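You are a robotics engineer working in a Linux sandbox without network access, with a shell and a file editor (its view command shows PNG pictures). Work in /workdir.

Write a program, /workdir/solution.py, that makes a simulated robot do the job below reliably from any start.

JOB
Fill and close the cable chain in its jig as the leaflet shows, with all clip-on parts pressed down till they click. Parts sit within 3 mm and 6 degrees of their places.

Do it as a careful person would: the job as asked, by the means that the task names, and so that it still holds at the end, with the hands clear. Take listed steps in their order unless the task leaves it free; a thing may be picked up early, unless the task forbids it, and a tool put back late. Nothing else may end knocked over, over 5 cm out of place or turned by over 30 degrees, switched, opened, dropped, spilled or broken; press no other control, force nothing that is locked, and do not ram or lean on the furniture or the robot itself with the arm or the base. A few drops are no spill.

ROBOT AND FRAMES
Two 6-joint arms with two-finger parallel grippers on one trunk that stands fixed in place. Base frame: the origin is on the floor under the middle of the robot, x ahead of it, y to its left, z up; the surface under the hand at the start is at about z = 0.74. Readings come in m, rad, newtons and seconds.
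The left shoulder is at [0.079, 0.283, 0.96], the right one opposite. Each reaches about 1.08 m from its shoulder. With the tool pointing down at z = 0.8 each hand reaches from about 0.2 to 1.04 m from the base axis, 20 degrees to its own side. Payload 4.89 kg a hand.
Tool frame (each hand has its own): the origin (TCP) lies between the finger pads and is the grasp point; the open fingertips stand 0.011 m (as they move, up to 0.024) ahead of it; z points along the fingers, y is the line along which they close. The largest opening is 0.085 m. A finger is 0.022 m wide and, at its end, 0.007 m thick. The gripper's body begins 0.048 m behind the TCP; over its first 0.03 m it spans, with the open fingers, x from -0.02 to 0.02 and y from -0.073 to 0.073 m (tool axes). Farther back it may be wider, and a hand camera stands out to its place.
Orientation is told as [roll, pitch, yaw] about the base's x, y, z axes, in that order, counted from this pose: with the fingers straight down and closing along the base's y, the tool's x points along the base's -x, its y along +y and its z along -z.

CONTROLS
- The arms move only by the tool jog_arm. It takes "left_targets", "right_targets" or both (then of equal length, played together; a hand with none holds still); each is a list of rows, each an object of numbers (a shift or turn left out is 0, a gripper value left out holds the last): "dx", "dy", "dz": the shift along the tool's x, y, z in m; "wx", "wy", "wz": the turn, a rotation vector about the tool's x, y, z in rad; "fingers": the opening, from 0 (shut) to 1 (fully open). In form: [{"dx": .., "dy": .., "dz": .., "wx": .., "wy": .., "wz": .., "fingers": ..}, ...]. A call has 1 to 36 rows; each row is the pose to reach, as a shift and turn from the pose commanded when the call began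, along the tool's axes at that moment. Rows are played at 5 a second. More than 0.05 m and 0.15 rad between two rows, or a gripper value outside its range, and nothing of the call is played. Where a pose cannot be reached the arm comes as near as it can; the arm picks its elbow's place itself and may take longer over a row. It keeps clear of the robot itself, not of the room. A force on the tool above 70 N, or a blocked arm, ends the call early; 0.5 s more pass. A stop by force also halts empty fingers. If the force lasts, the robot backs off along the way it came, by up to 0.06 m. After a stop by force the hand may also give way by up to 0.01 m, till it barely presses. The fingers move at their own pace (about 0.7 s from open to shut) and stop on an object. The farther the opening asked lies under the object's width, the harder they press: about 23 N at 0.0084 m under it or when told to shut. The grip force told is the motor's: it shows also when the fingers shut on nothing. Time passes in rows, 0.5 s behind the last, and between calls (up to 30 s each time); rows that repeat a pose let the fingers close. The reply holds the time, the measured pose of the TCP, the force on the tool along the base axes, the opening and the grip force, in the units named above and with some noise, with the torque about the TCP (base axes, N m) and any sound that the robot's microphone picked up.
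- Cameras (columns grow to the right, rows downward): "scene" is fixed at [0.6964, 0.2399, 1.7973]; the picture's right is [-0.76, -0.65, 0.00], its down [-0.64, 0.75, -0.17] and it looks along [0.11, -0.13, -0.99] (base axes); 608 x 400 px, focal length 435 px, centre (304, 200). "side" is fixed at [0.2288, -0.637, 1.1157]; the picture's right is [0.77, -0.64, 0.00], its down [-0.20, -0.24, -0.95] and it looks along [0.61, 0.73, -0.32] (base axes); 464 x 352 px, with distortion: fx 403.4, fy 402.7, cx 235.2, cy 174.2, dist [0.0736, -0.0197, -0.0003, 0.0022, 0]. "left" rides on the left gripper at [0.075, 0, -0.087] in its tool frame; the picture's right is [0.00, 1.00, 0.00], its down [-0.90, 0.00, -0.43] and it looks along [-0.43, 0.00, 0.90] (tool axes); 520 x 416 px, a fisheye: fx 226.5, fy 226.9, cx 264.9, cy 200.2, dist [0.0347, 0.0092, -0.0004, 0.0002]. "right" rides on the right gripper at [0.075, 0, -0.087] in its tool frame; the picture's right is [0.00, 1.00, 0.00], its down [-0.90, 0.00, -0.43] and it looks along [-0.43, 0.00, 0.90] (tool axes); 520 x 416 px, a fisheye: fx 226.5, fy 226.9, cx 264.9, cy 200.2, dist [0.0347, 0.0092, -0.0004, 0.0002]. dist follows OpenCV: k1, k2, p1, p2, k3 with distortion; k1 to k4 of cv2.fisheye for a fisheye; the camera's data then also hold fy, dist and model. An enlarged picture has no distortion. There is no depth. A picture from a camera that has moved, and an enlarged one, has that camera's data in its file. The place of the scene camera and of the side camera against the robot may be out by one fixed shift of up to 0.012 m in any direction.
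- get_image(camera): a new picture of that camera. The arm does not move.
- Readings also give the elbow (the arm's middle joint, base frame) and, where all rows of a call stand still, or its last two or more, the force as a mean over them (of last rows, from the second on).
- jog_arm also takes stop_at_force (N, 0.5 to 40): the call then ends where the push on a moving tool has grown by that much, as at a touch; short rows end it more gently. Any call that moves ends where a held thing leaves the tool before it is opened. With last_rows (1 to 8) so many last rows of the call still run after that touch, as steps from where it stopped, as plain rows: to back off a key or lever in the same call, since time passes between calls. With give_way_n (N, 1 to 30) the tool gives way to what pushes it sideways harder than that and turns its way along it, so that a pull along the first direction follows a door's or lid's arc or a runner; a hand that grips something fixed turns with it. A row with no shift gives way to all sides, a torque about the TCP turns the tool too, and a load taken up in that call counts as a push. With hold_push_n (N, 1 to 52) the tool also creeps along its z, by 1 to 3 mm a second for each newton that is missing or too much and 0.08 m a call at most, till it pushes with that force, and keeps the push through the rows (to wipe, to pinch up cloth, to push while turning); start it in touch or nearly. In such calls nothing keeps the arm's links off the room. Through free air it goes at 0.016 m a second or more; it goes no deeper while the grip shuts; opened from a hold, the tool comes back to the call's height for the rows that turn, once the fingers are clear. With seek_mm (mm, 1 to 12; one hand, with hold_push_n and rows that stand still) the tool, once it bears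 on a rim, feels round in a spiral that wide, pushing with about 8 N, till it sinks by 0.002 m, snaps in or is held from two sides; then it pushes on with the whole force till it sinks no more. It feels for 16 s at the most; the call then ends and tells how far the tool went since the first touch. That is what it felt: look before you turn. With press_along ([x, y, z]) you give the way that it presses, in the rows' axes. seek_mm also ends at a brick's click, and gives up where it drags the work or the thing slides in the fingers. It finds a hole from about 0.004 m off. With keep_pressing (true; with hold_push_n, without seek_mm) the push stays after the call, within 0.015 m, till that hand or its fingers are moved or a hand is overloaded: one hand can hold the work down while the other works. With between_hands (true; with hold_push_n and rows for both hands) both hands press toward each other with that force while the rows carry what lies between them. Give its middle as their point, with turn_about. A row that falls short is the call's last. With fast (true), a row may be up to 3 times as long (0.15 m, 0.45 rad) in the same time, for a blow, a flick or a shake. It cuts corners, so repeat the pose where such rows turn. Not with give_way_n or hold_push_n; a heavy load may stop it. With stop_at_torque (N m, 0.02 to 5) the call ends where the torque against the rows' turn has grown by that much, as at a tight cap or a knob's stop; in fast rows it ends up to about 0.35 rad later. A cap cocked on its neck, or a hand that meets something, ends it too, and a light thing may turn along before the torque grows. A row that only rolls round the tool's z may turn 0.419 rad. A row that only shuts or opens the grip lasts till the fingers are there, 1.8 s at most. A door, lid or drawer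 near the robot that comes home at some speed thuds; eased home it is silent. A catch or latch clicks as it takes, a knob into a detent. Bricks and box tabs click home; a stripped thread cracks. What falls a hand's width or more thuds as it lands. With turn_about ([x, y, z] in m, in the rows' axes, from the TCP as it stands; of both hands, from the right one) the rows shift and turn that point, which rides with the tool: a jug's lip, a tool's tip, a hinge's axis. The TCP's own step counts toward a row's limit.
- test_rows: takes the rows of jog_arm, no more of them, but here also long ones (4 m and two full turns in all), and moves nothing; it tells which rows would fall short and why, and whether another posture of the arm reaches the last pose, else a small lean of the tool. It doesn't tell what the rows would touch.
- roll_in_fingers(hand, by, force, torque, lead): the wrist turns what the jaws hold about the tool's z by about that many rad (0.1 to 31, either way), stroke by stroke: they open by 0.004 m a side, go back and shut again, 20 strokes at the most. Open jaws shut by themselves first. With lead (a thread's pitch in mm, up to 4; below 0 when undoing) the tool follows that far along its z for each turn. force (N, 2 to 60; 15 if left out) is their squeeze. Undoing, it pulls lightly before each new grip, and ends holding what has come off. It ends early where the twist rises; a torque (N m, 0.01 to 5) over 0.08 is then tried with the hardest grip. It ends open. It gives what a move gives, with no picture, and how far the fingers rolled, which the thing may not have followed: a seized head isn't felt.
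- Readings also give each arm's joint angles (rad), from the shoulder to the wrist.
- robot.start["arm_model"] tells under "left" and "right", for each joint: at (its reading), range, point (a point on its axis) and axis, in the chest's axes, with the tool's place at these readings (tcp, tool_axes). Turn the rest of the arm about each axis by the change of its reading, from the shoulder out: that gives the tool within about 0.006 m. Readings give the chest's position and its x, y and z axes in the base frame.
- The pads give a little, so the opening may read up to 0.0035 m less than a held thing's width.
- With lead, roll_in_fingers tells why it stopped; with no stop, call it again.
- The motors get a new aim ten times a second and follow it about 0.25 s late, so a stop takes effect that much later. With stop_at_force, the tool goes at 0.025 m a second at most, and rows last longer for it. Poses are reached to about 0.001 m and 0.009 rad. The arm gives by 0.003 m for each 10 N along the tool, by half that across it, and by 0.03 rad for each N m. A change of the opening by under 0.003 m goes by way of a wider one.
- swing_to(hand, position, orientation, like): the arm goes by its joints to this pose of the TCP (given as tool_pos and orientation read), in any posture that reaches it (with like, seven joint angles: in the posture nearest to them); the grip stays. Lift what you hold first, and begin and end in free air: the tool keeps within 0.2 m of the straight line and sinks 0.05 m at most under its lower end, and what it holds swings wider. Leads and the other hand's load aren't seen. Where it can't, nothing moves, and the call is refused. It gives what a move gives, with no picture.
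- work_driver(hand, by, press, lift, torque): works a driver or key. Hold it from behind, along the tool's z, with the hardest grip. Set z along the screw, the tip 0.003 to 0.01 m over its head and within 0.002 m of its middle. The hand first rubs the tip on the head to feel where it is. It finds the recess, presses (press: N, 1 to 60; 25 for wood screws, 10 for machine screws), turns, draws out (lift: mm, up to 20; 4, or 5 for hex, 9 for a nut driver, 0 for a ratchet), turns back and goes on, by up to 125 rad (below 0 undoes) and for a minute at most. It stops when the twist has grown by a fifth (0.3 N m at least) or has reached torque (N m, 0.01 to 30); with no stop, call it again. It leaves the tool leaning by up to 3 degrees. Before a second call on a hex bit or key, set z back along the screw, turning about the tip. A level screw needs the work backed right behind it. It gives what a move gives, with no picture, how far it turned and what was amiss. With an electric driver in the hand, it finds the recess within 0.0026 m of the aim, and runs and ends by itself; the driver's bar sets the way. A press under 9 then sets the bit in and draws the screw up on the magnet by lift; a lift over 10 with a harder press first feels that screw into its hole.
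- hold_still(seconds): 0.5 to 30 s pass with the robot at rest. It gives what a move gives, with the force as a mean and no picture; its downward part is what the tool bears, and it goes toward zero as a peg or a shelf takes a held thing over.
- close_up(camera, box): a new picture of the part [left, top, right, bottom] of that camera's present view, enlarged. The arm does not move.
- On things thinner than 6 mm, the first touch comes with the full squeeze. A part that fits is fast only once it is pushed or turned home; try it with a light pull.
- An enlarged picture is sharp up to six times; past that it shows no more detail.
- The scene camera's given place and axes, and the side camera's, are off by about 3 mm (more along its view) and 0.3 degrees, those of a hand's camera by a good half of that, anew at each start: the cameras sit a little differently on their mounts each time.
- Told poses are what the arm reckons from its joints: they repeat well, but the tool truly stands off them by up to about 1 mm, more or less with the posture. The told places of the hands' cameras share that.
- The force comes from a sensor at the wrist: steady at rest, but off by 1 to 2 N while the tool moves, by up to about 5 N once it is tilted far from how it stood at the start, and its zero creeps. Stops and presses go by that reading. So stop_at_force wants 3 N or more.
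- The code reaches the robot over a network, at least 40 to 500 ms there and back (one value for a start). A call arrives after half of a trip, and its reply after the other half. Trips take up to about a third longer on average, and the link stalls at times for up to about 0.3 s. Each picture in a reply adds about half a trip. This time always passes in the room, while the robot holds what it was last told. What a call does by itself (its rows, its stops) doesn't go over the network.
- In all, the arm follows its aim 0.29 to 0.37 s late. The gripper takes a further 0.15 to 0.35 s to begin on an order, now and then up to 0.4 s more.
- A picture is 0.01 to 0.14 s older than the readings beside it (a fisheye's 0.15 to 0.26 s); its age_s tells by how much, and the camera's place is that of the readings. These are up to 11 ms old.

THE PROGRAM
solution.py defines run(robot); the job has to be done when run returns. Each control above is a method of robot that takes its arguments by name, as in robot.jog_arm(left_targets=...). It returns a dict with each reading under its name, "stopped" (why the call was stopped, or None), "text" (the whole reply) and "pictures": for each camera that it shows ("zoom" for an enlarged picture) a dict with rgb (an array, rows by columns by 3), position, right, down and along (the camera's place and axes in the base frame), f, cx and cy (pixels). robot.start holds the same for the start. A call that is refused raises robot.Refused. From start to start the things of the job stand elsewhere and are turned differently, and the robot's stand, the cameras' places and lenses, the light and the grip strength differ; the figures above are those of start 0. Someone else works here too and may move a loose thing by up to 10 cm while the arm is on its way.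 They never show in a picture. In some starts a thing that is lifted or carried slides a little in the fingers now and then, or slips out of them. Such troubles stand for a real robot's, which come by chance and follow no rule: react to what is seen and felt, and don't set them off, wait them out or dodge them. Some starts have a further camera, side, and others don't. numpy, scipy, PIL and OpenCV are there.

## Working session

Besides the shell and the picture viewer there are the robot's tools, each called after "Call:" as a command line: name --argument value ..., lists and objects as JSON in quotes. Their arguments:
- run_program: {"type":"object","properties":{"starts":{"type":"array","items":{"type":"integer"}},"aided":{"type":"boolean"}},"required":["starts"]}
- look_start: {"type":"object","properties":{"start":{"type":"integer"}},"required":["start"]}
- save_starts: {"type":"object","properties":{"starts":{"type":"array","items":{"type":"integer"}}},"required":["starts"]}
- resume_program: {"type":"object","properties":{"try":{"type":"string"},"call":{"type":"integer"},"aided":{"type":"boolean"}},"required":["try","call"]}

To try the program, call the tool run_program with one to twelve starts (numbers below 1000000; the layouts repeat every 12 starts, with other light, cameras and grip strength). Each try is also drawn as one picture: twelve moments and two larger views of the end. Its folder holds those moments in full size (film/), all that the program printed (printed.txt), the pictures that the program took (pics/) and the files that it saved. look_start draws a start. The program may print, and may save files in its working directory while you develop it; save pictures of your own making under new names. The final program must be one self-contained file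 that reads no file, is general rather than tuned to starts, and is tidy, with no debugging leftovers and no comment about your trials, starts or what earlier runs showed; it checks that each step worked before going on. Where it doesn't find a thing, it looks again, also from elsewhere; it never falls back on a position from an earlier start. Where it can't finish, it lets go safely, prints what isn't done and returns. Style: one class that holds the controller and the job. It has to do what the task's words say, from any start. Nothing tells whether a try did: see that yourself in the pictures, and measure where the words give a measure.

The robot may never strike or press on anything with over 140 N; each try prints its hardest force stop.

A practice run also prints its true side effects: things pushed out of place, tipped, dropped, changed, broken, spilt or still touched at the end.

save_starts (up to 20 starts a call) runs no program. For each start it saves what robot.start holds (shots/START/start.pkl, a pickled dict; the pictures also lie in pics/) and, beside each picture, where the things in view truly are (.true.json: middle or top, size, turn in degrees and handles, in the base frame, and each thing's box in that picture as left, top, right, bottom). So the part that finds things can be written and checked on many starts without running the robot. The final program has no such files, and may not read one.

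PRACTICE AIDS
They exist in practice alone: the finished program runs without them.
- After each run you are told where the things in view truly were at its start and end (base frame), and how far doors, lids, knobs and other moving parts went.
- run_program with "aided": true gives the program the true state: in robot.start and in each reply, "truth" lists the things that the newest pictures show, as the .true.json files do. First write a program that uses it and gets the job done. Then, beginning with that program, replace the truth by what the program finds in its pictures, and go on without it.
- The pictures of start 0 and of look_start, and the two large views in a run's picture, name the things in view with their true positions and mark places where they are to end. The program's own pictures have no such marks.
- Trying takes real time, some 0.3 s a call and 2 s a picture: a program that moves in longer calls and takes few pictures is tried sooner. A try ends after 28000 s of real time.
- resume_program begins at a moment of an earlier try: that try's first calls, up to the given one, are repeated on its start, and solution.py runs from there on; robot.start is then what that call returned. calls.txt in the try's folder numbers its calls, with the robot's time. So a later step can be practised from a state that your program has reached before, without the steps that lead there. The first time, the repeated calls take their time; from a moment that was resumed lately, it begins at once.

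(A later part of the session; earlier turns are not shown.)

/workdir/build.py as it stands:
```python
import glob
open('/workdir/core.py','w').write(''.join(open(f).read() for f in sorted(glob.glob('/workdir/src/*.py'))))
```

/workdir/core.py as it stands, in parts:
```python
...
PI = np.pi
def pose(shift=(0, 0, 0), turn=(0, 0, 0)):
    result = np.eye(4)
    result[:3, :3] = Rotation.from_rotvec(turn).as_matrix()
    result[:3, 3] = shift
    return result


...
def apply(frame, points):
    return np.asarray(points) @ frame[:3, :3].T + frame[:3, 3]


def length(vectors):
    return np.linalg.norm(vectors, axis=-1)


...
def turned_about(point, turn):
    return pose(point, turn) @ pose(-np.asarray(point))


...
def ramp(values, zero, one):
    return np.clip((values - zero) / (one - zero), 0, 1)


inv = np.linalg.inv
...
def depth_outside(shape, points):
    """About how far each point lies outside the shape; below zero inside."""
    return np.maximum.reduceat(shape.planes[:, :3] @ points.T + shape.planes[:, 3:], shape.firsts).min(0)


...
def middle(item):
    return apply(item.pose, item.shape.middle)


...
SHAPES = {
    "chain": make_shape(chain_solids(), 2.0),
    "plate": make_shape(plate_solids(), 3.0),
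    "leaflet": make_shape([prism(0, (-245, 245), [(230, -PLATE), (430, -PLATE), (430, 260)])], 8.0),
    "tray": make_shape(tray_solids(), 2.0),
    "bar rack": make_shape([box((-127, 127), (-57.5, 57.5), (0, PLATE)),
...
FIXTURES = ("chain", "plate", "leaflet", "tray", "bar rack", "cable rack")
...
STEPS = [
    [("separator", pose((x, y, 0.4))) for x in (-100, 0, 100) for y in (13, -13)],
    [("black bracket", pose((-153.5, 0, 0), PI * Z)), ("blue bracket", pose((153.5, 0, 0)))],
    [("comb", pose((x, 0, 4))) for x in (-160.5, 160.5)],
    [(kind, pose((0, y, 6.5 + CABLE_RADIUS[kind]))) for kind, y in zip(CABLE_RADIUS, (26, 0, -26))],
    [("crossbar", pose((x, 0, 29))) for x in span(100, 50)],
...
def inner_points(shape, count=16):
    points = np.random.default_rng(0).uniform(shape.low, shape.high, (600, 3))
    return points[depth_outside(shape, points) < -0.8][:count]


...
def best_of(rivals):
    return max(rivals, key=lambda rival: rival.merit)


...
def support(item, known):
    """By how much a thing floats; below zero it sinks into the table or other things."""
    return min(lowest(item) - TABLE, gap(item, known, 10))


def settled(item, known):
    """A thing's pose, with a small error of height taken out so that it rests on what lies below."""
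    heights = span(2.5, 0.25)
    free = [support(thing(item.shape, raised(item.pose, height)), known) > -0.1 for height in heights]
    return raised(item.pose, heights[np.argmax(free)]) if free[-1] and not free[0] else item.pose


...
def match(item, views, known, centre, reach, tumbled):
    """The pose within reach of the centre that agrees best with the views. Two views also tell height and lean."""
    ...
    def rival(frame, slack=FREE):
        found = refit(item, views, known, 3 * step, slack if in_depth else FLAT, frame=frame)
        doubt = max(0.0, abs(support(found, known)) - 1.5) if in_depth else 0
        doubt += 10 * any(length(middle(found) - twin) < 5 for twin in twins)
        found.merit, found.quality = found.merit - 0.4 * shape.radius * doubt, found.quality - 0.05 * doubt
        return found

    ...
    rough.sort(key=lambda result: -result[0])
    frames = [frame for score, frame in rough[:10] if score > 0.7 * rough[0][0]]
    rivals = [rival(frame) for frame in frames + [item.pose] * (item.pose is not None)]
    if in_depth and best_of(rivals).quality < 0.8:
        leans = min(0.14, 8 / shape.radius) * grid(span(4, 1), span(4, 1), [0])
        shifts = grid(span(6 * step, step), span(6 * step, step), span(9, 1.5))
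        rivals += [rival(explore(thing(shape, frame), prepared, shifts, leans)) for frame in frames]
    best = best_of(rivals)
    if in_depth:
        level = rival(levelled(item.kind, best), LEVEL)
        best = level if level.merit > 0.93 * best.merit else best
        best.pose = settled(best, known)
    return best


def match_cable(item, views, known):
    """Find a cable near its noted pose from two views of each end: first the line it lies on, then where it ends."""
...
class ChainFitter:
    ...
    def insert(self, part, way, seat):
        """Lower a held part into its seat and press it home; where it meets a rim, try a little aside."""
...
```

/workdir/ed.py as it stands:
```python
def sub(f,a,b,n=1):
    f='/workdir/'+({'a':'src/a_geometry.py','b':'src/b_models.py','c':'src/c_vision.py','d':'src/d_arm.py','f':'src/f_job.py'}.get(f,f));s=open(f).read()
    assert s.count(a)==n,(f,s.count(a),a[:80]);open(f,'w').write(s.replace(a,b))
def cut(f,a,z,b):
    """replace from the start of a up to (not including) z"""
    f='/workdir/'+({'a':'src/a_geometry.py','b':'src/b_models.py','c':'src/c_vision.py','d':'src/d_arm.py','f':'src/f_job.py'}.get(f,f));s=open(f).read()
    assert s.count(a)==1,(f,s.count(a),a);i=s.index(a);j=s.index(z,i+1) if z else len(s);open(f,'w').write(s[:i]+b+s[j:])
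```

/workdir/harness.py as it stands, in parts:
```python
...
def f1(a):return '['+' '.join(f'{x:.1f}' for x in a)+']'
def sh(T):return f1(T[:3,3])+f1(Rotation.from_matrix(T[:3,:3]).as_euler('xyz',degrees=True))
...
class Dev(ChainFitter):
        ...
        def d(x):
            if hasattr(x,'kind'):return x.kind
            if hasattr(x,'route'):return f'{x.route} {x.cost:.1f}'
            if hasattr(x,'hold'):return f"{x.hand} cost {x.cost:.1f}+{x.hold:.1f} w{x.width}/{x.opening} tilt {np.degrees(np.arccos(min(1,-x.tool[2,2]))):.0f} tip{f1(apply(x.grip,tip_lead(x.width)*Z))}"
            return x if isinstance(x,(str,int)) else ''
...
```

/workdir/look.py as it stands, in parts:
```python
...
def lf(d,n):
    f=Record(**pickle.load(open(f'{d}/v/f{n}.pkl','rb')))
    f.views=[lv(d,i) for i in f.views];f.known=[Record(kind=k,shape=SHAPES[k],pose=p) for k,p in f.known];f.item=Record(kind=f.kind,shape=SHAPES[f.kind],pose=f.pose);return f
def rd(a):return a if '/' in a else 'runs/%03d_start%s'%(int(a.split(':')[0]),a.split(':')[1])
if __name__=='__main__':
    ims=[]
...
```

```bash
cd /workdir && sed -n 322,346p runs/019_start17/log.txt | cut -c1-190; echo ----; grep -n -B16 "clicked True" runs/01[4-9]_*/log.txt | grep -A16 "insert comb" | cut -c1-200 | tail -18; echo ---; sed -n 362,380p runs/014_start1/log.txt | cut -c1-170
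```

```text
    check_chain c211
      refit#239 chain q0.85 m2657 [868.2 99.3 747.7][0.6 -0.0 -89.9] moved [-1.7 -0.3 -0.2][-0.1 -0.6 0.1] 
  advance blue bracket  c216
      match#240 blue bracket q-0.42 m-596 [966.8 52.8 818.3][-12.6 -50.3 -166.5] 6s ERR?
      match#241 blue bracket q0.84 m806 [678.1 114.5 740.0][-0.0 -0.0 -67.7] 4s ERR [-0.9 -0.5 0.3] yaw -68.0 tilt 0
      match#242 blue bracket q0.92 m703 [678.7 114.5 739.9][-0.0 -0.0 -67.7] 2s ERR [-0.3 -0.5 0.2] yaw -68.0 tilt 0
   pick_up blue bracket seat 3.1 c228
   take blue bracket right cost 0.1+0.9 w4.0/16.0 tilt 0 tip[27.5 -43.5 20.3] c228
      refit#243 blue bracket q0.88 m322 [678.6 114.0 740.0][-0.0 -0.0 -67.7] moved [-0.1 -0.4 0.0][-0.0 0.0 0.0] ERR [-0.4 -1.0 0.2] yaw -68.0 tilt 0
      shut w4.1 F[0.2 1.2 0.3]
   insert blue bracket right cost 0.1+0.9 w4.0/9.0 tilt 0 tip[27.5 -43.5 20.3]  c236
      refit#244 blue bracket q0.80 m252 [870.2 -53.9 820.4][-0.1 -0.1 -89.7] moved [0.2 -0.1 -0.0][-0.1 0.1 -0.0] ERR [0.2 -0.8 -0.3] yaw -90.0 tilt 0
      refit#245 blue bracket q0.84 m264 [869.6 -53.6 796.7][-0.3 -0.0 -90.1] moved [0.2 -0.1 -0.0][-0.3 0.0 -0.2] ERR [-0.3 -0.6 -0.1] yaw -90.0 tilt 0
      refit#246 chain q0.51 m-62 [868.1 98.8 748.3][0.1 -0.1 -89.7] moved [-1.7 -0.8 0.4][-0.1 -0.0 0.3] 
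      refit#247 blue bracket q0.84 m266 [868.7 -54.8 795.5][0.0 0.1 -89.5] moved [0.2 -0.1 -0.1][-0.4 0.0 -0.2] ERR [-0.3 -0.8 -0.3] yaw -90.0 tilt 0
      refit#248 chain q0.62 m-55 [868.0 98.5 748.4][0.1 -0.1 -89.7] moved [-1.7 -1.0 0.5][-0.1 -0.0 0.3] 
      c244 right [824.9 -82.5 792.2][-0.9 -0.0 89.8] F[-0.1 0.8 1.6] w4.1 {'stop_at_force': 5} FORCE
      c245 right [825.0 -82.6 791.8][-1.0 -0.2 89.9] F[-0.5 0.9 1.6] w4.1 {'stop_at_force': 12} FORCE
      ended at [1.0 -0.5 1.0][0.7 0.1 0.1] clicked False
      refit#249 chain q0.87 m106 [868.3 97.6 749.0][0.1 -0.1 -89.9] moved [-1.5 -1.9 1.0][-0.1 -0.0 0.1] 
      refit#250 blue bracket q0.89 m303 [869.2 -54.8 749.3][0.1 -0.2 -89.8] moved [-0.7 -0.8 1.3][-0.2 -0.1 0.1] ERR [0.1 -0.7 -0.5] yaw -90.0 tilt 0
    MISFIT blue bracket [-1.1 0.6 -0.0] 0.1
fit_one comb  c248 t610 real614 cpu75 MB238
  advance comb  c248
      refit#251 tray q0.58 m1265 [819.9 386.6 740.0][0.0 -0.0 3.9] moved [-0.6 -1.2 -0.0][-0.0 0.0 -0.3] 
----
runs/019_start17/log.txt-371-   insert comb right cost 0.0+0.6 w5.0/10.0 tilt 0 tip[0.0 19.5 29.0]  c293
runs/019_start17/log.txt-372-      refit#263 comb q0.90 m78 [871.6 -60.3 819.9][-0.3 -0.4 90.3] moved [-0.6 -0.0 -0.1][-0.4 -0.5 -0.0] ERR [0.5 -0.4 -0.1] yaw 90.0 tilt 1
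runs/019_start17/log.txt-373-      refit#264 comb q0.93 m83 [869.3 -60.9 796.4][-0.1 0.3 90.2] moved [-0.5 0.1 -0.1][-0.1 -0.5 0.0] ERR [0.3 -0.8 -0.6] yaw 90.0 tilt 0
runs/019_start17/log.txt-374-      refit#265 chain q0.94 m535 [868.8 98.8 748.1][0.2 -0.0 -90.0] moved [-0.9 -0.8 0.2][-0.1 -0.2 -0.1] 
runs/019_start17/log.txt-375-      c299 right [848.7 -61.3 805.2][-0.4 0.3 -0.3] F[0.1 1.2 0.7] w4.8 {'stop_at_force': 5} heard: snap FORCE
runs/019_start17/log.txt:376:      ended at [-0.8 0.5 -0.0][-0.2 0.3 -0.3] clicked True
--
runs/019_start17/log.txt-526-    MISFIT grey cable [-1.0 0.8 -0.1] 0.4
runs/019_start17/log.txt-527-fit_one crossbar  c550 t1441 real1561 cpu201 MB427
runs/019_start17/log.txt-528-  advance crossbar  c550
runs/019_start17/log.txt-529-      refit#337 bar rack q0.58 m788 [755.5 -206.4 740.0][-0.0 0.0 3.4] moved [0.8 -1.1 -0.0][-0.0 0.0 0.4] 
runs/019_start17/log.txt-530-      match#338 crossbar q0.86 m443 [866.3 -263.9 744.2][6.7 -0.6 79.4] 1s ERR?
runs/019_start17/log.txt-531-   pick_up crossbar seat 1.2 c554
runs/019_start17/log.txt-532-   take crossbar right cost 0.1+0.6 w19.8/31.8 tilt 8 tip[0.0 3.8 7.9] c554
runs/019_start17/log.txt-533-      refit#339 crossbar q0.84 m145 [865.9 -263.7 744.2][6.7 -0.6 79.4] moved [-0.4 0.2 -0.0][0.0 0.0 -0.0] ERR?
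runs/019_start17/log.txt-534-      shut w20.1 F[-0.5 0.8 0.2]
runs/019_start17/log.txt-535-   insert crossbar right cost 0.3+0.6 w19.8/24.8 tilt 15 tip[0.0 3.8 7.9]  c561
---
      c240 right [882.5 -52.4 807.9][-1.1 12.9 89.6] F[0.8 -0.6 1.3] w2.7 {'stop_at_force': 5} FORCE
      c241 right [882.0 -53.2 808.1][-1.2 14.1 89.6] F[0.6 0.1 1.5] w2.7 {'stop_at_force': 5} FORCE
      c242 right [880.2 -54.8 804.6][-1.5 16.0 89.5] F[1.2 0.6 -0.1] w2.7 {'stop_at_force': 20} right hand out of reach, approached as far as the arm can: row 2 (row 2: j
      refit#274 separator q0.28 m2 [881.3 -44.8 767.3][-0.7 -4.1 90.5] moved [1.1 0.0 0.9][0.0 0.8 -0.2] ERR [0.1 18.9 16.7] yaw -90.0 tilt 16
      refit#275 separator q0.73 m14 [881.1 -70.6 758.2][-0.4 22.1 89.6] moved [1.1 0.3 0.8][-0.3 0.4 0.2] ERR [0.0 1.0 6.4] yaw -90.0 tilt 16
      refit#276 chain q0.91 m569 [869.5 -150.3 749.3][-0.0 0.0 -90.0] moved [-0.2 -0.2 0.8][0.0 0.0 0.0] 
      c244 right [881.4 -58.7 806.2][-1.1 10.6 89.3] F[1.3 -0.3 0.7] w3.2 {'stop_at_force': 5} FORCE
      refit#277 separator q0.65 m6 [881.6 -69.3 758.1][0.7 16.2 89.3] moved [-0.7 0.2 0.2][-0.7 -0.5 0.3] ERR [-0.2 3.6 6.9] yaw -90.0 tilt 19
      refit#278 separator q0.80 m24 [881.4 -70.6 746.4][2.0 -14.1 90.0] moved [1.1 -0.0 -0.1][-1.2 -1.6 -0.7] ERR [-0.0 -6.8 -4.6] yaw -90.0 tilt 19
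      refit#279 chain q0.91 m576 [869.5 -150.0 749.5][-0.1 -0.0 -90.0] moved [-0.3 0.1 1.0][-0.0 0.1 0.0] 
      c246 right [879.1 -46.4 807.8][-2.3 15.8 89.3] F[1.7 -3.3 1.2] w3.2 {'stop_at_force': 5} right hand out of reach, approached as far as the arm can: row 10 (row 10: 
      refit#280 separator q0.65 m14 [881.3 -63.6 749.8][1.4 -9.1 90.7] moved [0.2 -1.2 -0.3][-0.4 -0.2 -0.4] ERR [0.8 -7.4 -3.9] yaw -91.0 tilt 25
      refit#281 separator q0.84 m14 [882.0 -60.4 735.7][1.9 -11.9 90.8] moved [0.1 -0.4 -0.2][-0.5 0.1 -0.2] ERR [1.7 -5.0 -18.2] yaw -91.0 tilt 25
      refit#282 chain q0.90 m596 [869.6 -149.6 749.3][-0.0 0.0 -89.9] moved [-0.2 0.5 0.9][0.0 0.1 0.1] 
      c248 right [876.8 -43.6 810.6][-2.9 17.3 89.1] F[2.3 0.0 0.0] w2.7 {'stop_at_force': 5} right hand out of reach, approached as far as the arm can: row 4 (row 4: joi
      c249 right [875.1 -42.0 811.9][-3.3 18.0 89.0] F[0.9 -0.3 0.2] w2.7 {'stop_at_force': 5} right hand out of reach, approached as far as the arm can: row 5 (row 5: jo
      c251 right [874.9 -41.2 808.6][-3.7 18.3 88.9] F[1.0 0.6 2.3] w2.7 {'stop_at_force': 12} FORCE
      ended at [-8.2 3.3 -11.6][0.6 -9.4 1.1] clicked False
      refit#283 chain q0.92 m623 [869.2 -149.6 749.5][-0.1 0.0 -89.8] moved [-0.5 0.5 1.0][0.0 0.1 0.2] 
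```

```bash
cd /workdir && ls pics | head -50; ls runs | head -30; ls runs/001_*/ runs/001_*/pics | head -30
```

```text
a.png
b.png
c.png
leaflet.png
m0.png
m1.png
002_start0
003_start0
004_start0
005_start0
006_start0
007_start0
007_start1
007_start10
007_start11
007_start2
007_start3
007_start4
007_start5
007_start6
007_start7
007_start8
007_start9
008_start0
009_start0
010_start0
010_start11
011_start0
012_start0
013_start1
013_start2
013_start3
013_start5
013_start6
013_start8
013_start9ls: cannot access 'runs/001_*/': No such file or directory
ls: cannot access 'runs/001_*/pics': No such file or directory
```

View /workdir/pics/leaflet.png

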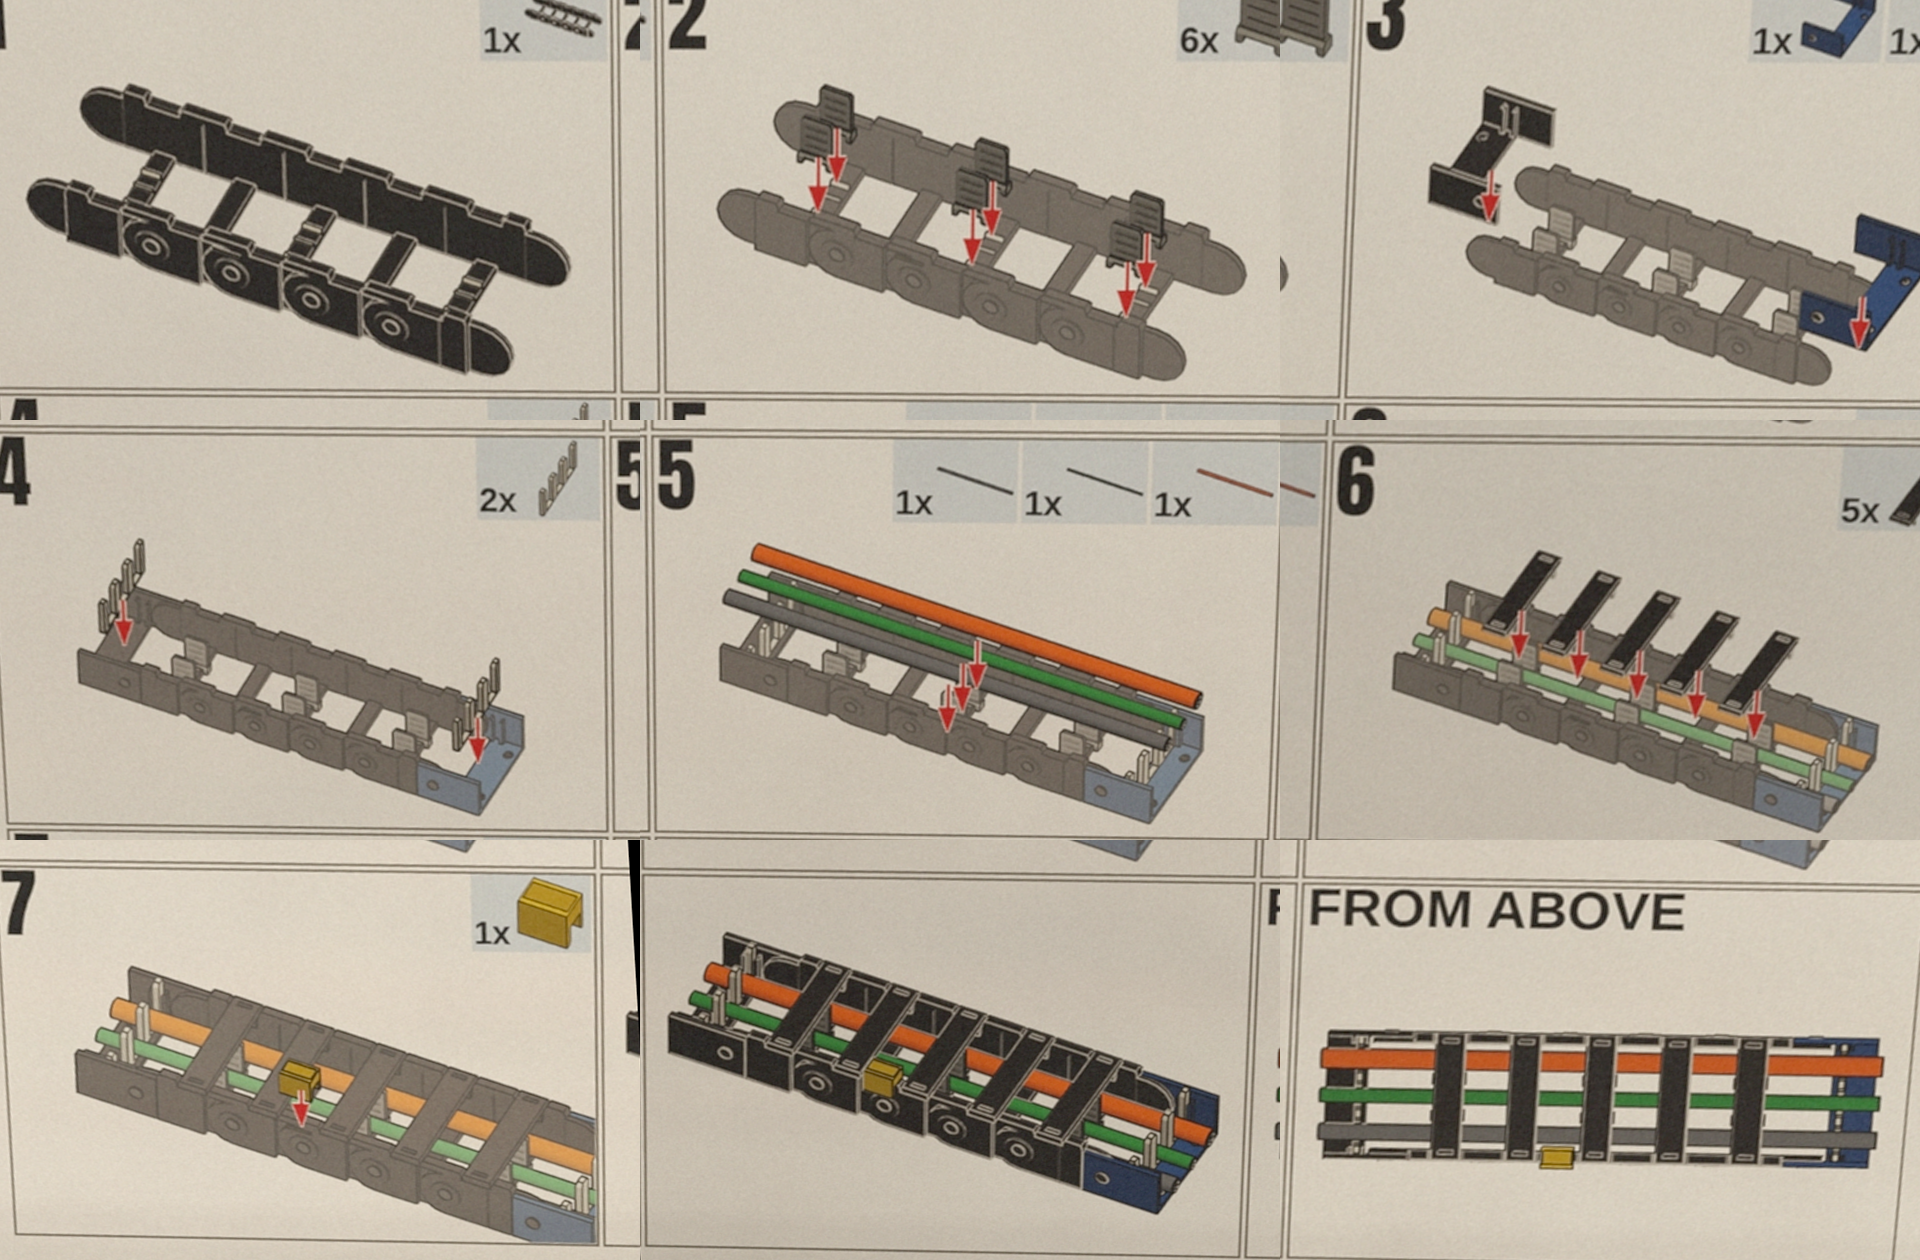

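```bash
cd /workdir && cat > e1.py <<'E'
from ed import *
sub('c','''def settled(item, known):''','''def buried(item, known):
    """The share of a thing's bulk that would lie inside things that are fixed."""
    points = apply(item.pose, inner_points(item.shape, 80))
    inside = [depth_outside(other.shape, apply(inv(other.pose), points)) < 0 for other in known if not other.loose]
    return np.any(inside, axis=0).mean()


def settled(item, known):''')
sub('c','''        doubt = max(0.0, abs(support(found, known)) - 1.5) if in_depth else 0
''','''        doubt = max(0.0, abs(support(found, known)) - 1.5) + 12 * ramp(buried(found, known), 0.08, 0.4) if in_depth else 0
''')
sub('c','''    if in_depth:
        level = rival(''','''    if in_depth:
        bulk = np.median(inner_points(shape, 200), axis=0)
        best = best_of([best, *(rival(best.pose @ turned_about(bulk, PI * axis)) for axis in (X, Y))])
        level = rival(''')
E
python e1.py && python build.py && cat > t_match.py <<'E'
# re-run saved matches with the present code: t_match.py RUN:START n n ... | all
from look import *
import core_old
def load(d,n):
    f=lf(d,n);ch=[k for k in f.known if k.kind=='chain']
    for k in f.known:k.loose=not(k.kind in FIXTURES or any(kk==k.kind and length(middle(k)-apply(ch[0].pose@T,k.shape.middle))<(6 if 'cable' in kk else .1) for kk,T in sum(STEPS,[])))
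    return f
def redo(d,n,mod=core):
    f=load(d,n);a=f.args;it=Record(kind=f.kind,shape=SHAPES[f.kind],pose=a['frame'])
    r=mod.match(it,f.views,f.known,a['centre'],a['reach'],a['tumbled']) if 'centre' in a else mod.match_cable(it,f.views,f.known)
    def err(p):
        e=[apply(p,it.shape.middle)-1000*np.array(t['centre']) for t in f.truth];return f1(min(e,key=length)) if e and min(map(length,e))<40 else '?'
    return f,r,f"{d[5:]} #{n} {f.kind} old q{f.quality:.2f} {sh(f.pose)} {err(f.pose)} | new q{r.quality:.2f} m{r.merit:.0f} {sh(r.pose)} {err(r.pose)} bur {core.buried(r,f.known):.2f}"
if __name__=='__main__':
    for n in sys.argv[1:]:
        if ':' in n:d=rd(n)
        else:print(redo(d,n)[2].replace('-0.0','0').replace('0.0 ','0 '))
E
python - <<'E'
import sys;sys.path.insert(0,'/workdir')
from core import *
for k,s in SHAPES.items():
    p=inner_points(s,200);print(k,len(p),np.median(p,axis=0).round(1))
E
python t_match.py 19:17 457 19:20 386 388 389 390 392 407
```

```text
chain 65 [ 6.  38.4 16.6]
plate 200 [27.   1.5 -4.1]
leaflet 200 [-10.9 375.6  66.7]
tray 189 [18.5  7.5  4.2]
bar rack 200 [16.7  4.3  4.4]
cable rack 128 [15.6  5.4  3.6]
separator 107 [ 2.2  0.1 17.8]
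black bracket 51 [ 7.7  5.4 12.4]
blue bracket 51 [ 7.7  5.4 12.4]
comb 106 [ 0.1  1.5 18.4]
crossbar 162 [-0.4  1.6  9.2]
marker 200 [ 0.9  0.2 13.2]
orange cable 200 [20.4  0.2  0.3]
green cable 200 [14.3  0.3  0.3]
grey cable 200 [14.3  0.2  0.3]
019_start17 #457 crossbar old q0.72 [887.1 -86.9 783.8][147.8 -1.9 153.7] [-1.7 -2.9 6.6] | new q0.81 m348 [891.1 -78.0 767.2][-32.1 -1.0 153.1] [-0.3 0.1 0.3] bur 0.00
019_start20 #386 crossbar old q0.72 [830.4 -111.1 762.3][-179.2 -10.6 0] ? | new q0.53 m151 [831.5 -43.7 804.0][-176.1 -14.5 -1.3] ? bur 0.03
019_start20 #388 crossbar old q0.57 [832.7 -113.0 756.2][180 0 -0.1] ? | new q0.35 m68 [799.0 -123.5 753.7][-2.7 86.5 -2.8] ? bur 0.00
019_start20 #389 crossbar old q0.61 [832.5 -147.5 772.2][0 0 179.7] ? | new q0.22 m96 [837.2 -147.3 780.4][-13.5 28.0 171.6] ? bur 0.19
019_start20 #390 crossbar old q0.73 [830.5 -159.8 762.2][179.7 -9.8 -0.1] ? | new q0.37 m2 [847.0 -153.3 801.1][105.5 83.5 -74.6] ? bur 0.00
019_start20 #392 crossbar old q0.67 [834.9 -143.7 753.5][-3.5 17.9 178.7] ? | new q0.54 m34 [844.1 -149.7 826.9][90 0 -89.6] ? bur 0.00
019_start20 #407 crossbar old q0.28 [715.5 9.0 782.7][-6.7 -1.3 156.9] [0.3 0.3 0.8] | new q0.27 m195 [715.4 9.0 782.7][-6.7 -1.5 156.9] [0.3 0.3 0.7] bur 0.00
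```

```bash
cd /workdir && grep -n "fit_one" runs/019_start17/log.txt | cut -c1-60 | tail -7; sed -n 610,700p runs/019_start17/log.txt | grep -v "refit.*\(chain\|rack\|tray\)" | sed 's/^ *//; s/-0\.0/0/g' | cut -c1-135
```

```text
494:fit_one grey cable  c491 t1279 real1435 cpu183 MB427
527:fit_one crossbar  c550 t1441 real1561 cpu201 MB427
546:fit_one crossbar  c571 t1490 real1599 cpu205 MB427
564:fit_one crossbar  c591 t1543 real1642 cpu213 MB427
714:fit_one crossbar  c860 t2318 real2889 cpu536 MB427
731:fit_one crossbar  c879 t2366 real2947 cpu541 MB427
759:fit_one marker  c918 t2463 real3066 cpu553 MB427
nudge crossbar c669
shut w0.0 F[1.2 -0.3 -0.1]
advance crossbar  c676
match#389 crossbar q0.57 m-22 [819.6 -23.9 750.0][-175.4 80.3 5.1] 3s ERR?
match#390 crossbar q0.53 m75 [853.3 -20.8 760.9][0 0 0.7] 5s ERR?
match#391 crossbar q0.50 m71 [856.2 -21.1 774.7][178.2 30.7 -1.0] 3s ERR?
match#392 crossbar q0.48 m31 [854.2 -44.0 787.4][177.5 -2.8 0.2] 5s ERR?
match#394 crossbar q0.42 m15 [858.3 -33.9 754.8][157.7 80.9 -23.1] 3s ERR?
survey  True  c697 t1839 real1993 cpu308 MB427
match#395 crossbar q0.60 m73 [889.5 -89.2 740.0][0.0 0.0 147.4] 0s ERR [-0.5 -8.2 -25.9] yaw 152.0 tilt 32
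match#396 crossbar q0.14 m-124 [587.7 309.3 749.9][157.9 90.0 157.9] 0s ERR?
match#397 crossbar q0.04 m-139 [587.6 83.3 749.9][175.6 90.0 175.5] 0s ERR?
match#398 crossbar q0.00 m-137 [613.3 394.3 749.9][-0.1 90.0 179.8] 0s ERR?
match#400 crossbar q0.54 m195 [886.1 -84.8 779.5][147.1 13.0 144.1] 3s ERR [-1.0 -1.8 2.6] yaw 152.0 tilt 32
survey  True  c707 t1863 real2033 cpu317 MB427
match#401 crossbar q0.53 m17 [881.3 -101.8 740.0][0.0 0.0 146.9] 0s ERR [-8.7 -20.8 -25.9] yaw 152.0 tilt 32
match#402 crossbar q0.14 m-122 [587.7 284.5 749.9][166.2 90.0 166.2] 0s ERR?
match#403 crossbar q0.00 m-138 [613.4 396.2 749.9][-179.8 90.0 0.0] 0s ERR?
match#404 crossbar q0.14 m-121 [587.7 267.2 749.9][160.4 90.0 160.3] 0s ERR?
match#406 crossbar q0.18 m26 [898.7 -85.2 756.5][176.1 5.1 139.4] 3s ERR [9.4 -4.2 -21.5] yaw 152.0 tilt 32
nudge crossbar c717
shut w0.0 F[0.5 1.0 -0.1]
advance crossbar  c724
match#407 crossbar q0.46 m46 [828.3 -8.8 791.1][10.1 14.2 175.4] 2s ERR?
match#408 crossbar q0.48 m-13 [868.1 -8.8 789.2][-161.5 79.9 19.6] 5s ERR?
match#409 crossbar q0.43 m44 [853.1 -24.6 773.0][-33.0 90.0 144.0] 3s ERR?
match#410 crossbar q0.49 m26 [855.5 -45.3 794.5][-179.9 8.9 -1.3] 5s ERR?
match#412 crossbar q0.41 m8 [852.4 -35.8 751.7][-96.9 87.3 80.6] 3s ERR?
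survey  True  c744 t1984 real2254 cpu369 MB427
match#413 crossbar q0.61 m76 [889.6 -89.1 740.0][0.0 0.0 147.4] 0s ERR [-0.4 -8.1 -25.9] yaw 152.0 tilt 32
match#414 crossbar q0.14 m-125 [587.7 313.9 749.9][172.9 90.0 172.9] 0s ERR?
match#415 crossbar q0.00 m-138 [613.4 397.6 749.9][-179.8 90.0 0.0] 0s ERR?
match#416 crossbar q0.14 m-123 [587.7 270.5 749.9][161.7 90.0 161.6] 0s ERR?
match#418 crossbar q0.50 m223 [894.9 -79.6 764.7][-32.1 17.4 140.7] 3s ERR [1.7 -0.2 -2.4] yaw 152.0 tilt 32
survey  True  c754 t2008 real2302 cpu378 MB427
match#419 crossbar q0.54 m22 [881.9 -101.0 740.0][0 0.0 146.9] 0s ERR [-8.1 -20.0 -25.9] yaw 152.0 tilt 32
match#420 crossbar q0.14 m-124 [587.7 329.7 749.9][-161.1 90.0 -161.1] 0s ERR?
match#421 crossbar q0.00 m-140 [613.4 398.2 749.9][-179.8 90.0 0.0] 0s ERR?
match#422 crossbar q0.15 m-119 [587.7 286.5 749.9][171.8 90.0 171.7] 0s ERR?
match#424 crossbar q0.18 m28 [899.1 -83.6 742.9][0 0.0 138.4] 3s ERR [9.1 -2.6 -23.0] yaw 152.0 tilt 32
survey  True  c764 t2032 real2346 cpu387 MB427
match#425 crossbar q0.14 m-123 [587.7 308.8 749.9][174.5 90.0 174.5] 0s ERR?
match#426 crossbar q0.06 m-143 [587.8 396.3 749.9][174.1 90.0 173.9] 0s ERR?
match#427 crossbar q0.13 m-122 [587.6 253.0 749.9][-179.8 90.0 -179.8] 0s ERR?
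match#428 crossbar q0.00 m-127 [613.2 80.5 749.9][-180.0 90.0 0.0] 0s ERR?
match#429 crossbar q0.23 m-68 [877.8 466.6 749.9][116.7 90.0 30.8] 0s ERR?
match#430 crossbar q0.12 m-81 [687.1 395.5 749.9][175.9 90.0 0.0] 0s ERR?
match#431 crossbar q0.39 m10 [855.7 221.0 740.0][0.0 0 8.0] 0s ERR?
match#432 crossbar q0.25 m-98 [881.6 294.1 749.9][-105.9 90.0 -15.7] 0s ERR?
match#433 crossbar q0.53 m68 [830.7 236.4 740.0][0.0 0 4.7] 1s ERR?
match#434 crossbar q0.51 m57 [832.7 -35.7 740.0][0.0 0 176.4] 0s ERR?
match#435 crossbar q0.22 m-80 [744.7 308.4 749.9][-179.0 90.0 -84.9] 0s ERR?
match#436 crossbar q0.25 m-66 [793.6 311.9 749.9][178.5 90.0 -87.3] 0s ERR?
match#438 crossbar q0.61 m167 [831.7 230.1 750.5][0.0 0 -0.1] 3s ERR?
nudge crossbar c786
Trying again: no fingertip gets at the crossbar.
check_chain c786
advance crossbar  c790
match#441 crossbar q0.57 m166 [831.9 228.6 749.0][0.0 0 -0.2] 3s ERR?
match#442 crossbar q0.46 m33 [851.7 -24.0 783.8][-180.0 0.0 -179.5] 5s ERR?
match#443 crossbar q0.57 m68 [850.7 -25.9 779.7][-176.5 10.0 -179.6] 3s ERR?
match#444 crossbar q0.49 m82 [848.9 -38.8 767.1][178.1 85.3 -1.5] 5s ERR?
match#445 crossbar q0.04 m17 [855.2 -19.4 749.0][-150.6 87.0 25.4] 3s ERR?
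survey  True  c812 t2179 real2672 cpu503 MB427
match#446 crossbar q0.60 m68 [889.9 -89.5 752.1][180.0 0 148.0] 0s ERR [-0.1 -8.5 -25.9] yaw 152.0 tilt 32
match#447 crossbar q0.14 m-122 [587.6 290.5 749.9][179.6 90.0 179.6] 0s ERR?
match#448 crossbar q0.00 m-137 [613.4 528.7 749.9][-37.9 90.0 142.1] 0s ERR?
match#449 crossbar q0.04 m-135 [587.6 83.6 749.9][173.6 90.0 173.5] 0s ERR?
match#451 crossbar q0.15 m-61 [883.5 -85.7 756.3][-171.7 5.1 157.6] 2s ERR [-6.3 -5.8 -21.7] yaw 152.0 tilt 32
survey  True  c822 t2203 real2712 cpu510 MB427
match#452 crossbar q0.14 m-123 [587.7 312.3 749.9][171.9 90.0 171.9] 0s ERR?
match#453 crossbar q0.54 m33 [884.5 -97.1 740.0][0 0.0 146.8] 0s ERR [-5.5 -16.1 -25.9] yaw 152.0 tilt 32
match#454 crossbar q0.00 m-136 [613.3 396.8 749.9][-43.1 90.0 136.7] 0s ERR?
match#455 crossbar q0.14 m-124 [587.7 270.7 749.9][160.5 90.0 160.4] 0s ERR?
match#457 crossbar q0.72 m265 [887.1 -86.9 783.8][147.8 -1.9 153.7] 3s ERR [-1.7 -2.9 6.6] yaw 152.0 tilt 32
pick_up crossbar pass to seat 8.8 c832
take crossbar right cost 0.2+1.1 w19.8/31.8 tilt 3 tip[0.0 42.8 11.2] c832
refit#458 crossbar q0.68 m80 [887.6 -86.3 783.7][-147.8 1.9 -26.3] moved [0.6 0.5 -0.1][0.0 0 0.0] ERR [-1.1 -2.4 6.6] yaw 152.0 tilt 3
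shut w20.1 F[0.3 1.3 0.8]
hand_over crossbar pass to seat 8.8 c839
```

```bash
cd /workdir && cat > mkset.py <<'E'
from look import *
out=[];tot=0
for d in sorted(glob.glob('runs/01[4-9]_*')):
    for p in glob.glob(d+'/v/f*.pkl'):
        f=pickle.load(open(p,'rb'))
        if f['what']!='match' or len(f['views'])<2 or 'centre' not in f['args'] or not f['args']['tumbled']:continue
        a=f['args'];S=SHAPES[f['kind']];tw=[apply(T,S.middle) for k,T in f['known'] if k==f['kind']]
        T=[t for t in f['truth'] if abs(1000*np.array(t['centre'])-a['centre'])[:2].max()<a['reach'] and all(length(1000*np.array(t['centre'])-x)>12 for x in tw)]
        if not T:continue
        e=min(length(apply(f['pose'],S.middle)-1000*np.array(t['centre'])) for t in T);tot+=1
        tilt=T[0]['tilt'];out.append((d,int(p.split('/f')[-1][:-4]),f['kind'],round(e,1),tilt,round(f['quality'],2),a['reach']))
hard=[o for o in out if o[3]>2.2]
print(tot,len(hard));print(*[(o[0][5:],)+tuple(map(str,o[1:])) for o in sorted(hard)],sep='\n')
pickle.dump(out,open('set.pkl','wb'))
E
python mkset.py | tr -d "'"
```

```text
383 47
(014_start1, 300, separator, 2.5, 72, 0.8, 20)
(014_start3, 198, separator, 2.6, 0, 0.56, 20)
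(014_start3, 260, comb, 83.4, 0, 0.42, 105)
(015_start12, 211, separator, 44.9, 79, 0.62, 105)
(015_start12, 213, separator, 60.7, 79, 0.61, 105)
(015_start12, 218, separator, 8.0, 79, 0.48, 20)
(015_start12, 221, separator, 61.9, 79, 0.55, 105)
(015_start12, 224, separator, 52.8, 79, 0.53, 105)
(015_start14, 174, separator, 167.8, 96, 0.4, 105)
(015_start17, 183, separator, 20.8, 0, 0.39, 105)
(018_start12, 17, separator, 7.3, 95, 0.51, 105)
(018_start12, 18, separator, 3.6, 95, 0.75, 20)
(018_start12, 23, separator, 51.1, 95, 0.5, 105)
(019_start12, 322, comb, 160.8, 0, 0.34, 105)
(019_start12, 323, comb, 4.4, 0, 0.56, 105)
(019_start13, 350, crossbar, 4.4, 0, 0.32, 105)
(019_start14, 445, crossbar, 56.3, 19, 0.55, 105)
(019_start14, 447, crossbar, 180.3, 19, 0.61, 105)
(019_start14, 470, crossbar, 56.0, 19, 0.61, 105)
(019_start14, 472, crossbar, 179.2, 19, 0.61, 105)
(019_start14, 477, crossbar, 63.5, 20, 0.61, 105)
(019_start14, 479, crossbar, 184.2, 20, 0.61, 105)
(019_start17, 272, comb, 33.2, 180, 0.45, 105)
(019_start17, 273, comb, 44.3, 180, 0.35, 105)
(019_start17, 289, comb, 8.2, 180, 0.55, 105)
(019_start17, 360, crossbar, 68.6, 32, 0.59, 105)
(019_start17, 362, crossbar, 66.4, 32, 0.47, 105)
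(019_start17, 369, crossbar, 18.1, 32, 0.26, 20)
(019_start17, 375, crossbar, 3.1, 32, 0.51, 20)
(019_start17, 390, crossbar, 70.7, 32, 0.53, 105)
(019_start17, 392, crossbar, 51.9, 32, 0.48, 105)
(019_start17, 400, crossbar, 3.3, 32, 0.54, 20)
(019_start17, 408, crossbar, 79.0, 32, 0.48, 105)
(019_start17, 410, crossbar, 53.0, 32, 0.49, 105)
(019_start17, 418, crossbar, 2.9, 32, 0.5, 20)
(019_start17, 442, crossbar, 68.9, 32, 0.46, 105)
(019_start17, 444, crossbar, 63.5, 32, 0.49, 105)
(019_start17, 451, crossbar, 23.3, 32, 0.15, 20)
(019_start17, 457, crossbar, 7.4, 32, 0.72, 20)
(019_start20, 200, separator, 3.1, 67, 0.52, 105)
(019_start20, 226, separator, 2.3, 0, 0.66, 20)
(019_start20, 366, crossbar, 13.5, 0, 0.31, 105)
(019_start20, 389, crossbar, 135.2, 37, 0.61, 105)
(019_start20, 500, crossbar, 142.6, 7, 0.67, 105)
(019_start21, 178, separator, 2.8, 0, 0.7, 20)
(019_start21, 186, separator, 2.6, 0, 0.69, 20)
(019_start21, 314, crossbar, 3.4, 90, 0.67, 105)
```

```bash
cd /workdir && cat > t_set.py <<'E'
# t_set.py hard|easy half
from t_match import *
S=sorted(pickle.load(open('set.pkl','rb')));mode=sys.argv[1]
S=[o for o in S if (o[3]>2.2)==(mode=='hard')]
if mode=='tilt':S=[o for o in S if 3<o[4] and not(o[2]=='crossbar' and o[4]<20)]
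if mode=='easy':S=S[::4]
for o in S[int(sys.argv[2])::2]:
    t=time.process_time();f,r,_=redo(o[0],o[1]);tw=[middle(k) for k in f.known if k.kind==f.kind]
    e=min(length(middle(r)-1000*np.array(t['centre'])) for t in f.truth if all(length(1000*np.array(t['centre'])-x)>12 for x in tw))
    print(f"{o[0][6:8]}:{o[0][14:]} {o[1]} {o[2][:5]} t{o[4]} r{o[6]} old e{o[3]} q{o[5]} new e{e:.1f} q{r.quality:.2f} m{r.merit:.0f} {time.process_time()-t:.0f}s",flush=True)
E
cat > ts.sh <<'E'
#!/bin/bash
python t_set.py $1 0 > /tmp/h0.txt & python t_set.py $1 1 > /tmp/h1.txt; wait; sort /tmp/h0.txt /tmp/h1.txt > /tmp/$1_$2.txt
E
chmod +x ts.sh; ./ts.sh hard 1; cat /tmp/hard_1.txt
```

```text
14:1 300 separ t72 r20 old e2.5 q0.8 new e2.5 q0.80 m124 2s
14:3 198 separ t0 r20 old e2.6 q0.56 new e1.9 q0.61 m60 2s
14:3 260 comb t0 r105 old e83.4 q0.42 new e70.5 q0.49 m107 5s
15:12 211 separ t79 r105 old e44.9 q0.62 new e43.9 q0.68 m47 5s
15:12 213 separ t79 r105 old e60.7 q0.61 new e60.7 q0.61 m66 5s
15:12 218 separ t79 r20 old e8.0 q0.48 new e7.9 q0.48 m19 2s
15:12 221 separ t79 r105 old e61.9 q0.55 new e61.8 q0.54 m62 5s
15:12 224 separ t79 r105 old e52.8 q0.53 new e48.3 q0.60 m47 5s
15:14 174 separ t96 r105 old e167.8 q0.4 new e168.0 q0.42 m-3 5s
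15:17 183 separ t0 r105 old e20.8 q0.39 new e17.0 q0.48 m19 5s
18:12 17 separ t95 r105 old e7.3 q0.51 new e23.8 q0.48 m16 5s
18:12 18 separ t95 r20 old e3.6 q0.75 new e3.6 q0.75 m113 2s
18:12 23 separ t95 r105 old e51.1 q0.5 new e53.1 q0.44 m-6 5s
19:12 322 comb t0 r105 old e160.8 q0.34 new e131.6 q0.56 m91 5s
19:12 323 comb t0 r105 old e4.4 q0.56 new e4.5 q0.57 m201 5s
19:13 350 cross t0 r105 old e4.4 q0.32 new e3.5 q0.35 m119 5s
19:14 445 cross t19 r105 old e56.3 q0.55 new e55.9 q0.56 m139 5s
19:14 447 cross t19 r105 old e180.3 q0.61 new e189.3 q0.71 m95 5s
19:14 470 cross t19 r105 old e56.0 q0.61 new e55.2 q0.57 m148 5s
19:14 472 cross t19 r105 old e179.2 q0.61 new e179.1 q0.61 m118 5s
19:14 477 cross t20 r105 old e63.5 q0.61 new e67.1 q0.62 m180 5s
19:14 479 cross t20 r105 old e184.2 q0.61 new e185.5 q0.67 m78 5s
19:17 272 comb t180 r105 old e33.2 q0.45 new e33.2 q0.45 m45 5s
19:17 273 comb t180 r105 old e44.3 q0.35 new e44.3 q0.43 m-14 6s
19:17 289 comb t180 r105 old e8.2 q0.55 new e2.9 q0.71 m130 5s
19:17 360 cross t32 r105 old e68.6 q0.59 new e68.1 q0.59 m96 5s
19:17 362 cross t32 r105 old e66.4 q0.47 new e66.4 q0.46 m49 5s
19:17 369 cross t32 r20 old e18.1 q0.26 new e19.5 q0.20 m-36 2s
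19:17 375 cross t32 r20 old e3.1 q0.51 new e5.6 q0.58 m229 3s
19:17 390 cross t32 r105 old e70.7 q0.53 new e145.7 q0.41 m-11 5s
19:17 392 cross t32 r105 old e51.9 q0.48 new e51.3 q0.49 m59 5s
19:17 400 cross t32 r20 old e3.3 q0.54 new e0.4 q0.80 m370 3s
19:17 408 cross t32 r105 old e79.0 q0.48 new e78.0 q0.47 m-8 5s
19:17 410 cross t32 r105 old e53.0 q0.49 new e52.0 q0.50 m102 5s
19:17 418 cross t32 r20 old e2.9 q0.5 new e3.0 q0.49 m222 3s
19:17 442 cross t32 r105 old e68.9 q0.46 new e70.6 q0.54 m76 5s
19:17 444 cross t32 r105 old e63.5 q0.49 new e68.0 q0.45 m55 5s
19:17 451 cross t32 r20 old e23.3 q0.15 new e16.5 q0.14 m-56 3s
19:17 457 cross t32 r20 old e7.4 q0.72 new e0.4 q0.81 m348 3s
19:20 200 separ t67 r105 old e3.1 q0.52 new e0.6 q0.82 m155 5s
19:20 226 separ t0 r20 old e2.3 q0.66 new e2.3 q0.67 m77 2s
19:20 366 cross t0 r105 old e13.5 q0.31 new e0.6 q0.67 m371 4s
19:20 389 cross t37 r105 old e135.2 q0.61 new e134.3 q0.22 m96 5s
19:20 500 cross t7 r105 old e142.6 q0.67 new e88.5 q0.41 m193 5s
19:21 178 separ t0 r20 old e2.8 q0.7 new e2.6 q0.58 m24 2s
19:21 186 separ t0 r20 old e2.6 q0.69 new e2.5 q0.58 m27 2s
19:21 314 cross t90 r105 old e3.4 q0.67 new e3.1 q0.67 m235 4s
```

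```bash
cd /workdir && python look.py 19:14 445a 15:12 211a 19:17 360a 272a 15:14 174a 18:12 23a
```

```text
(no output)
```

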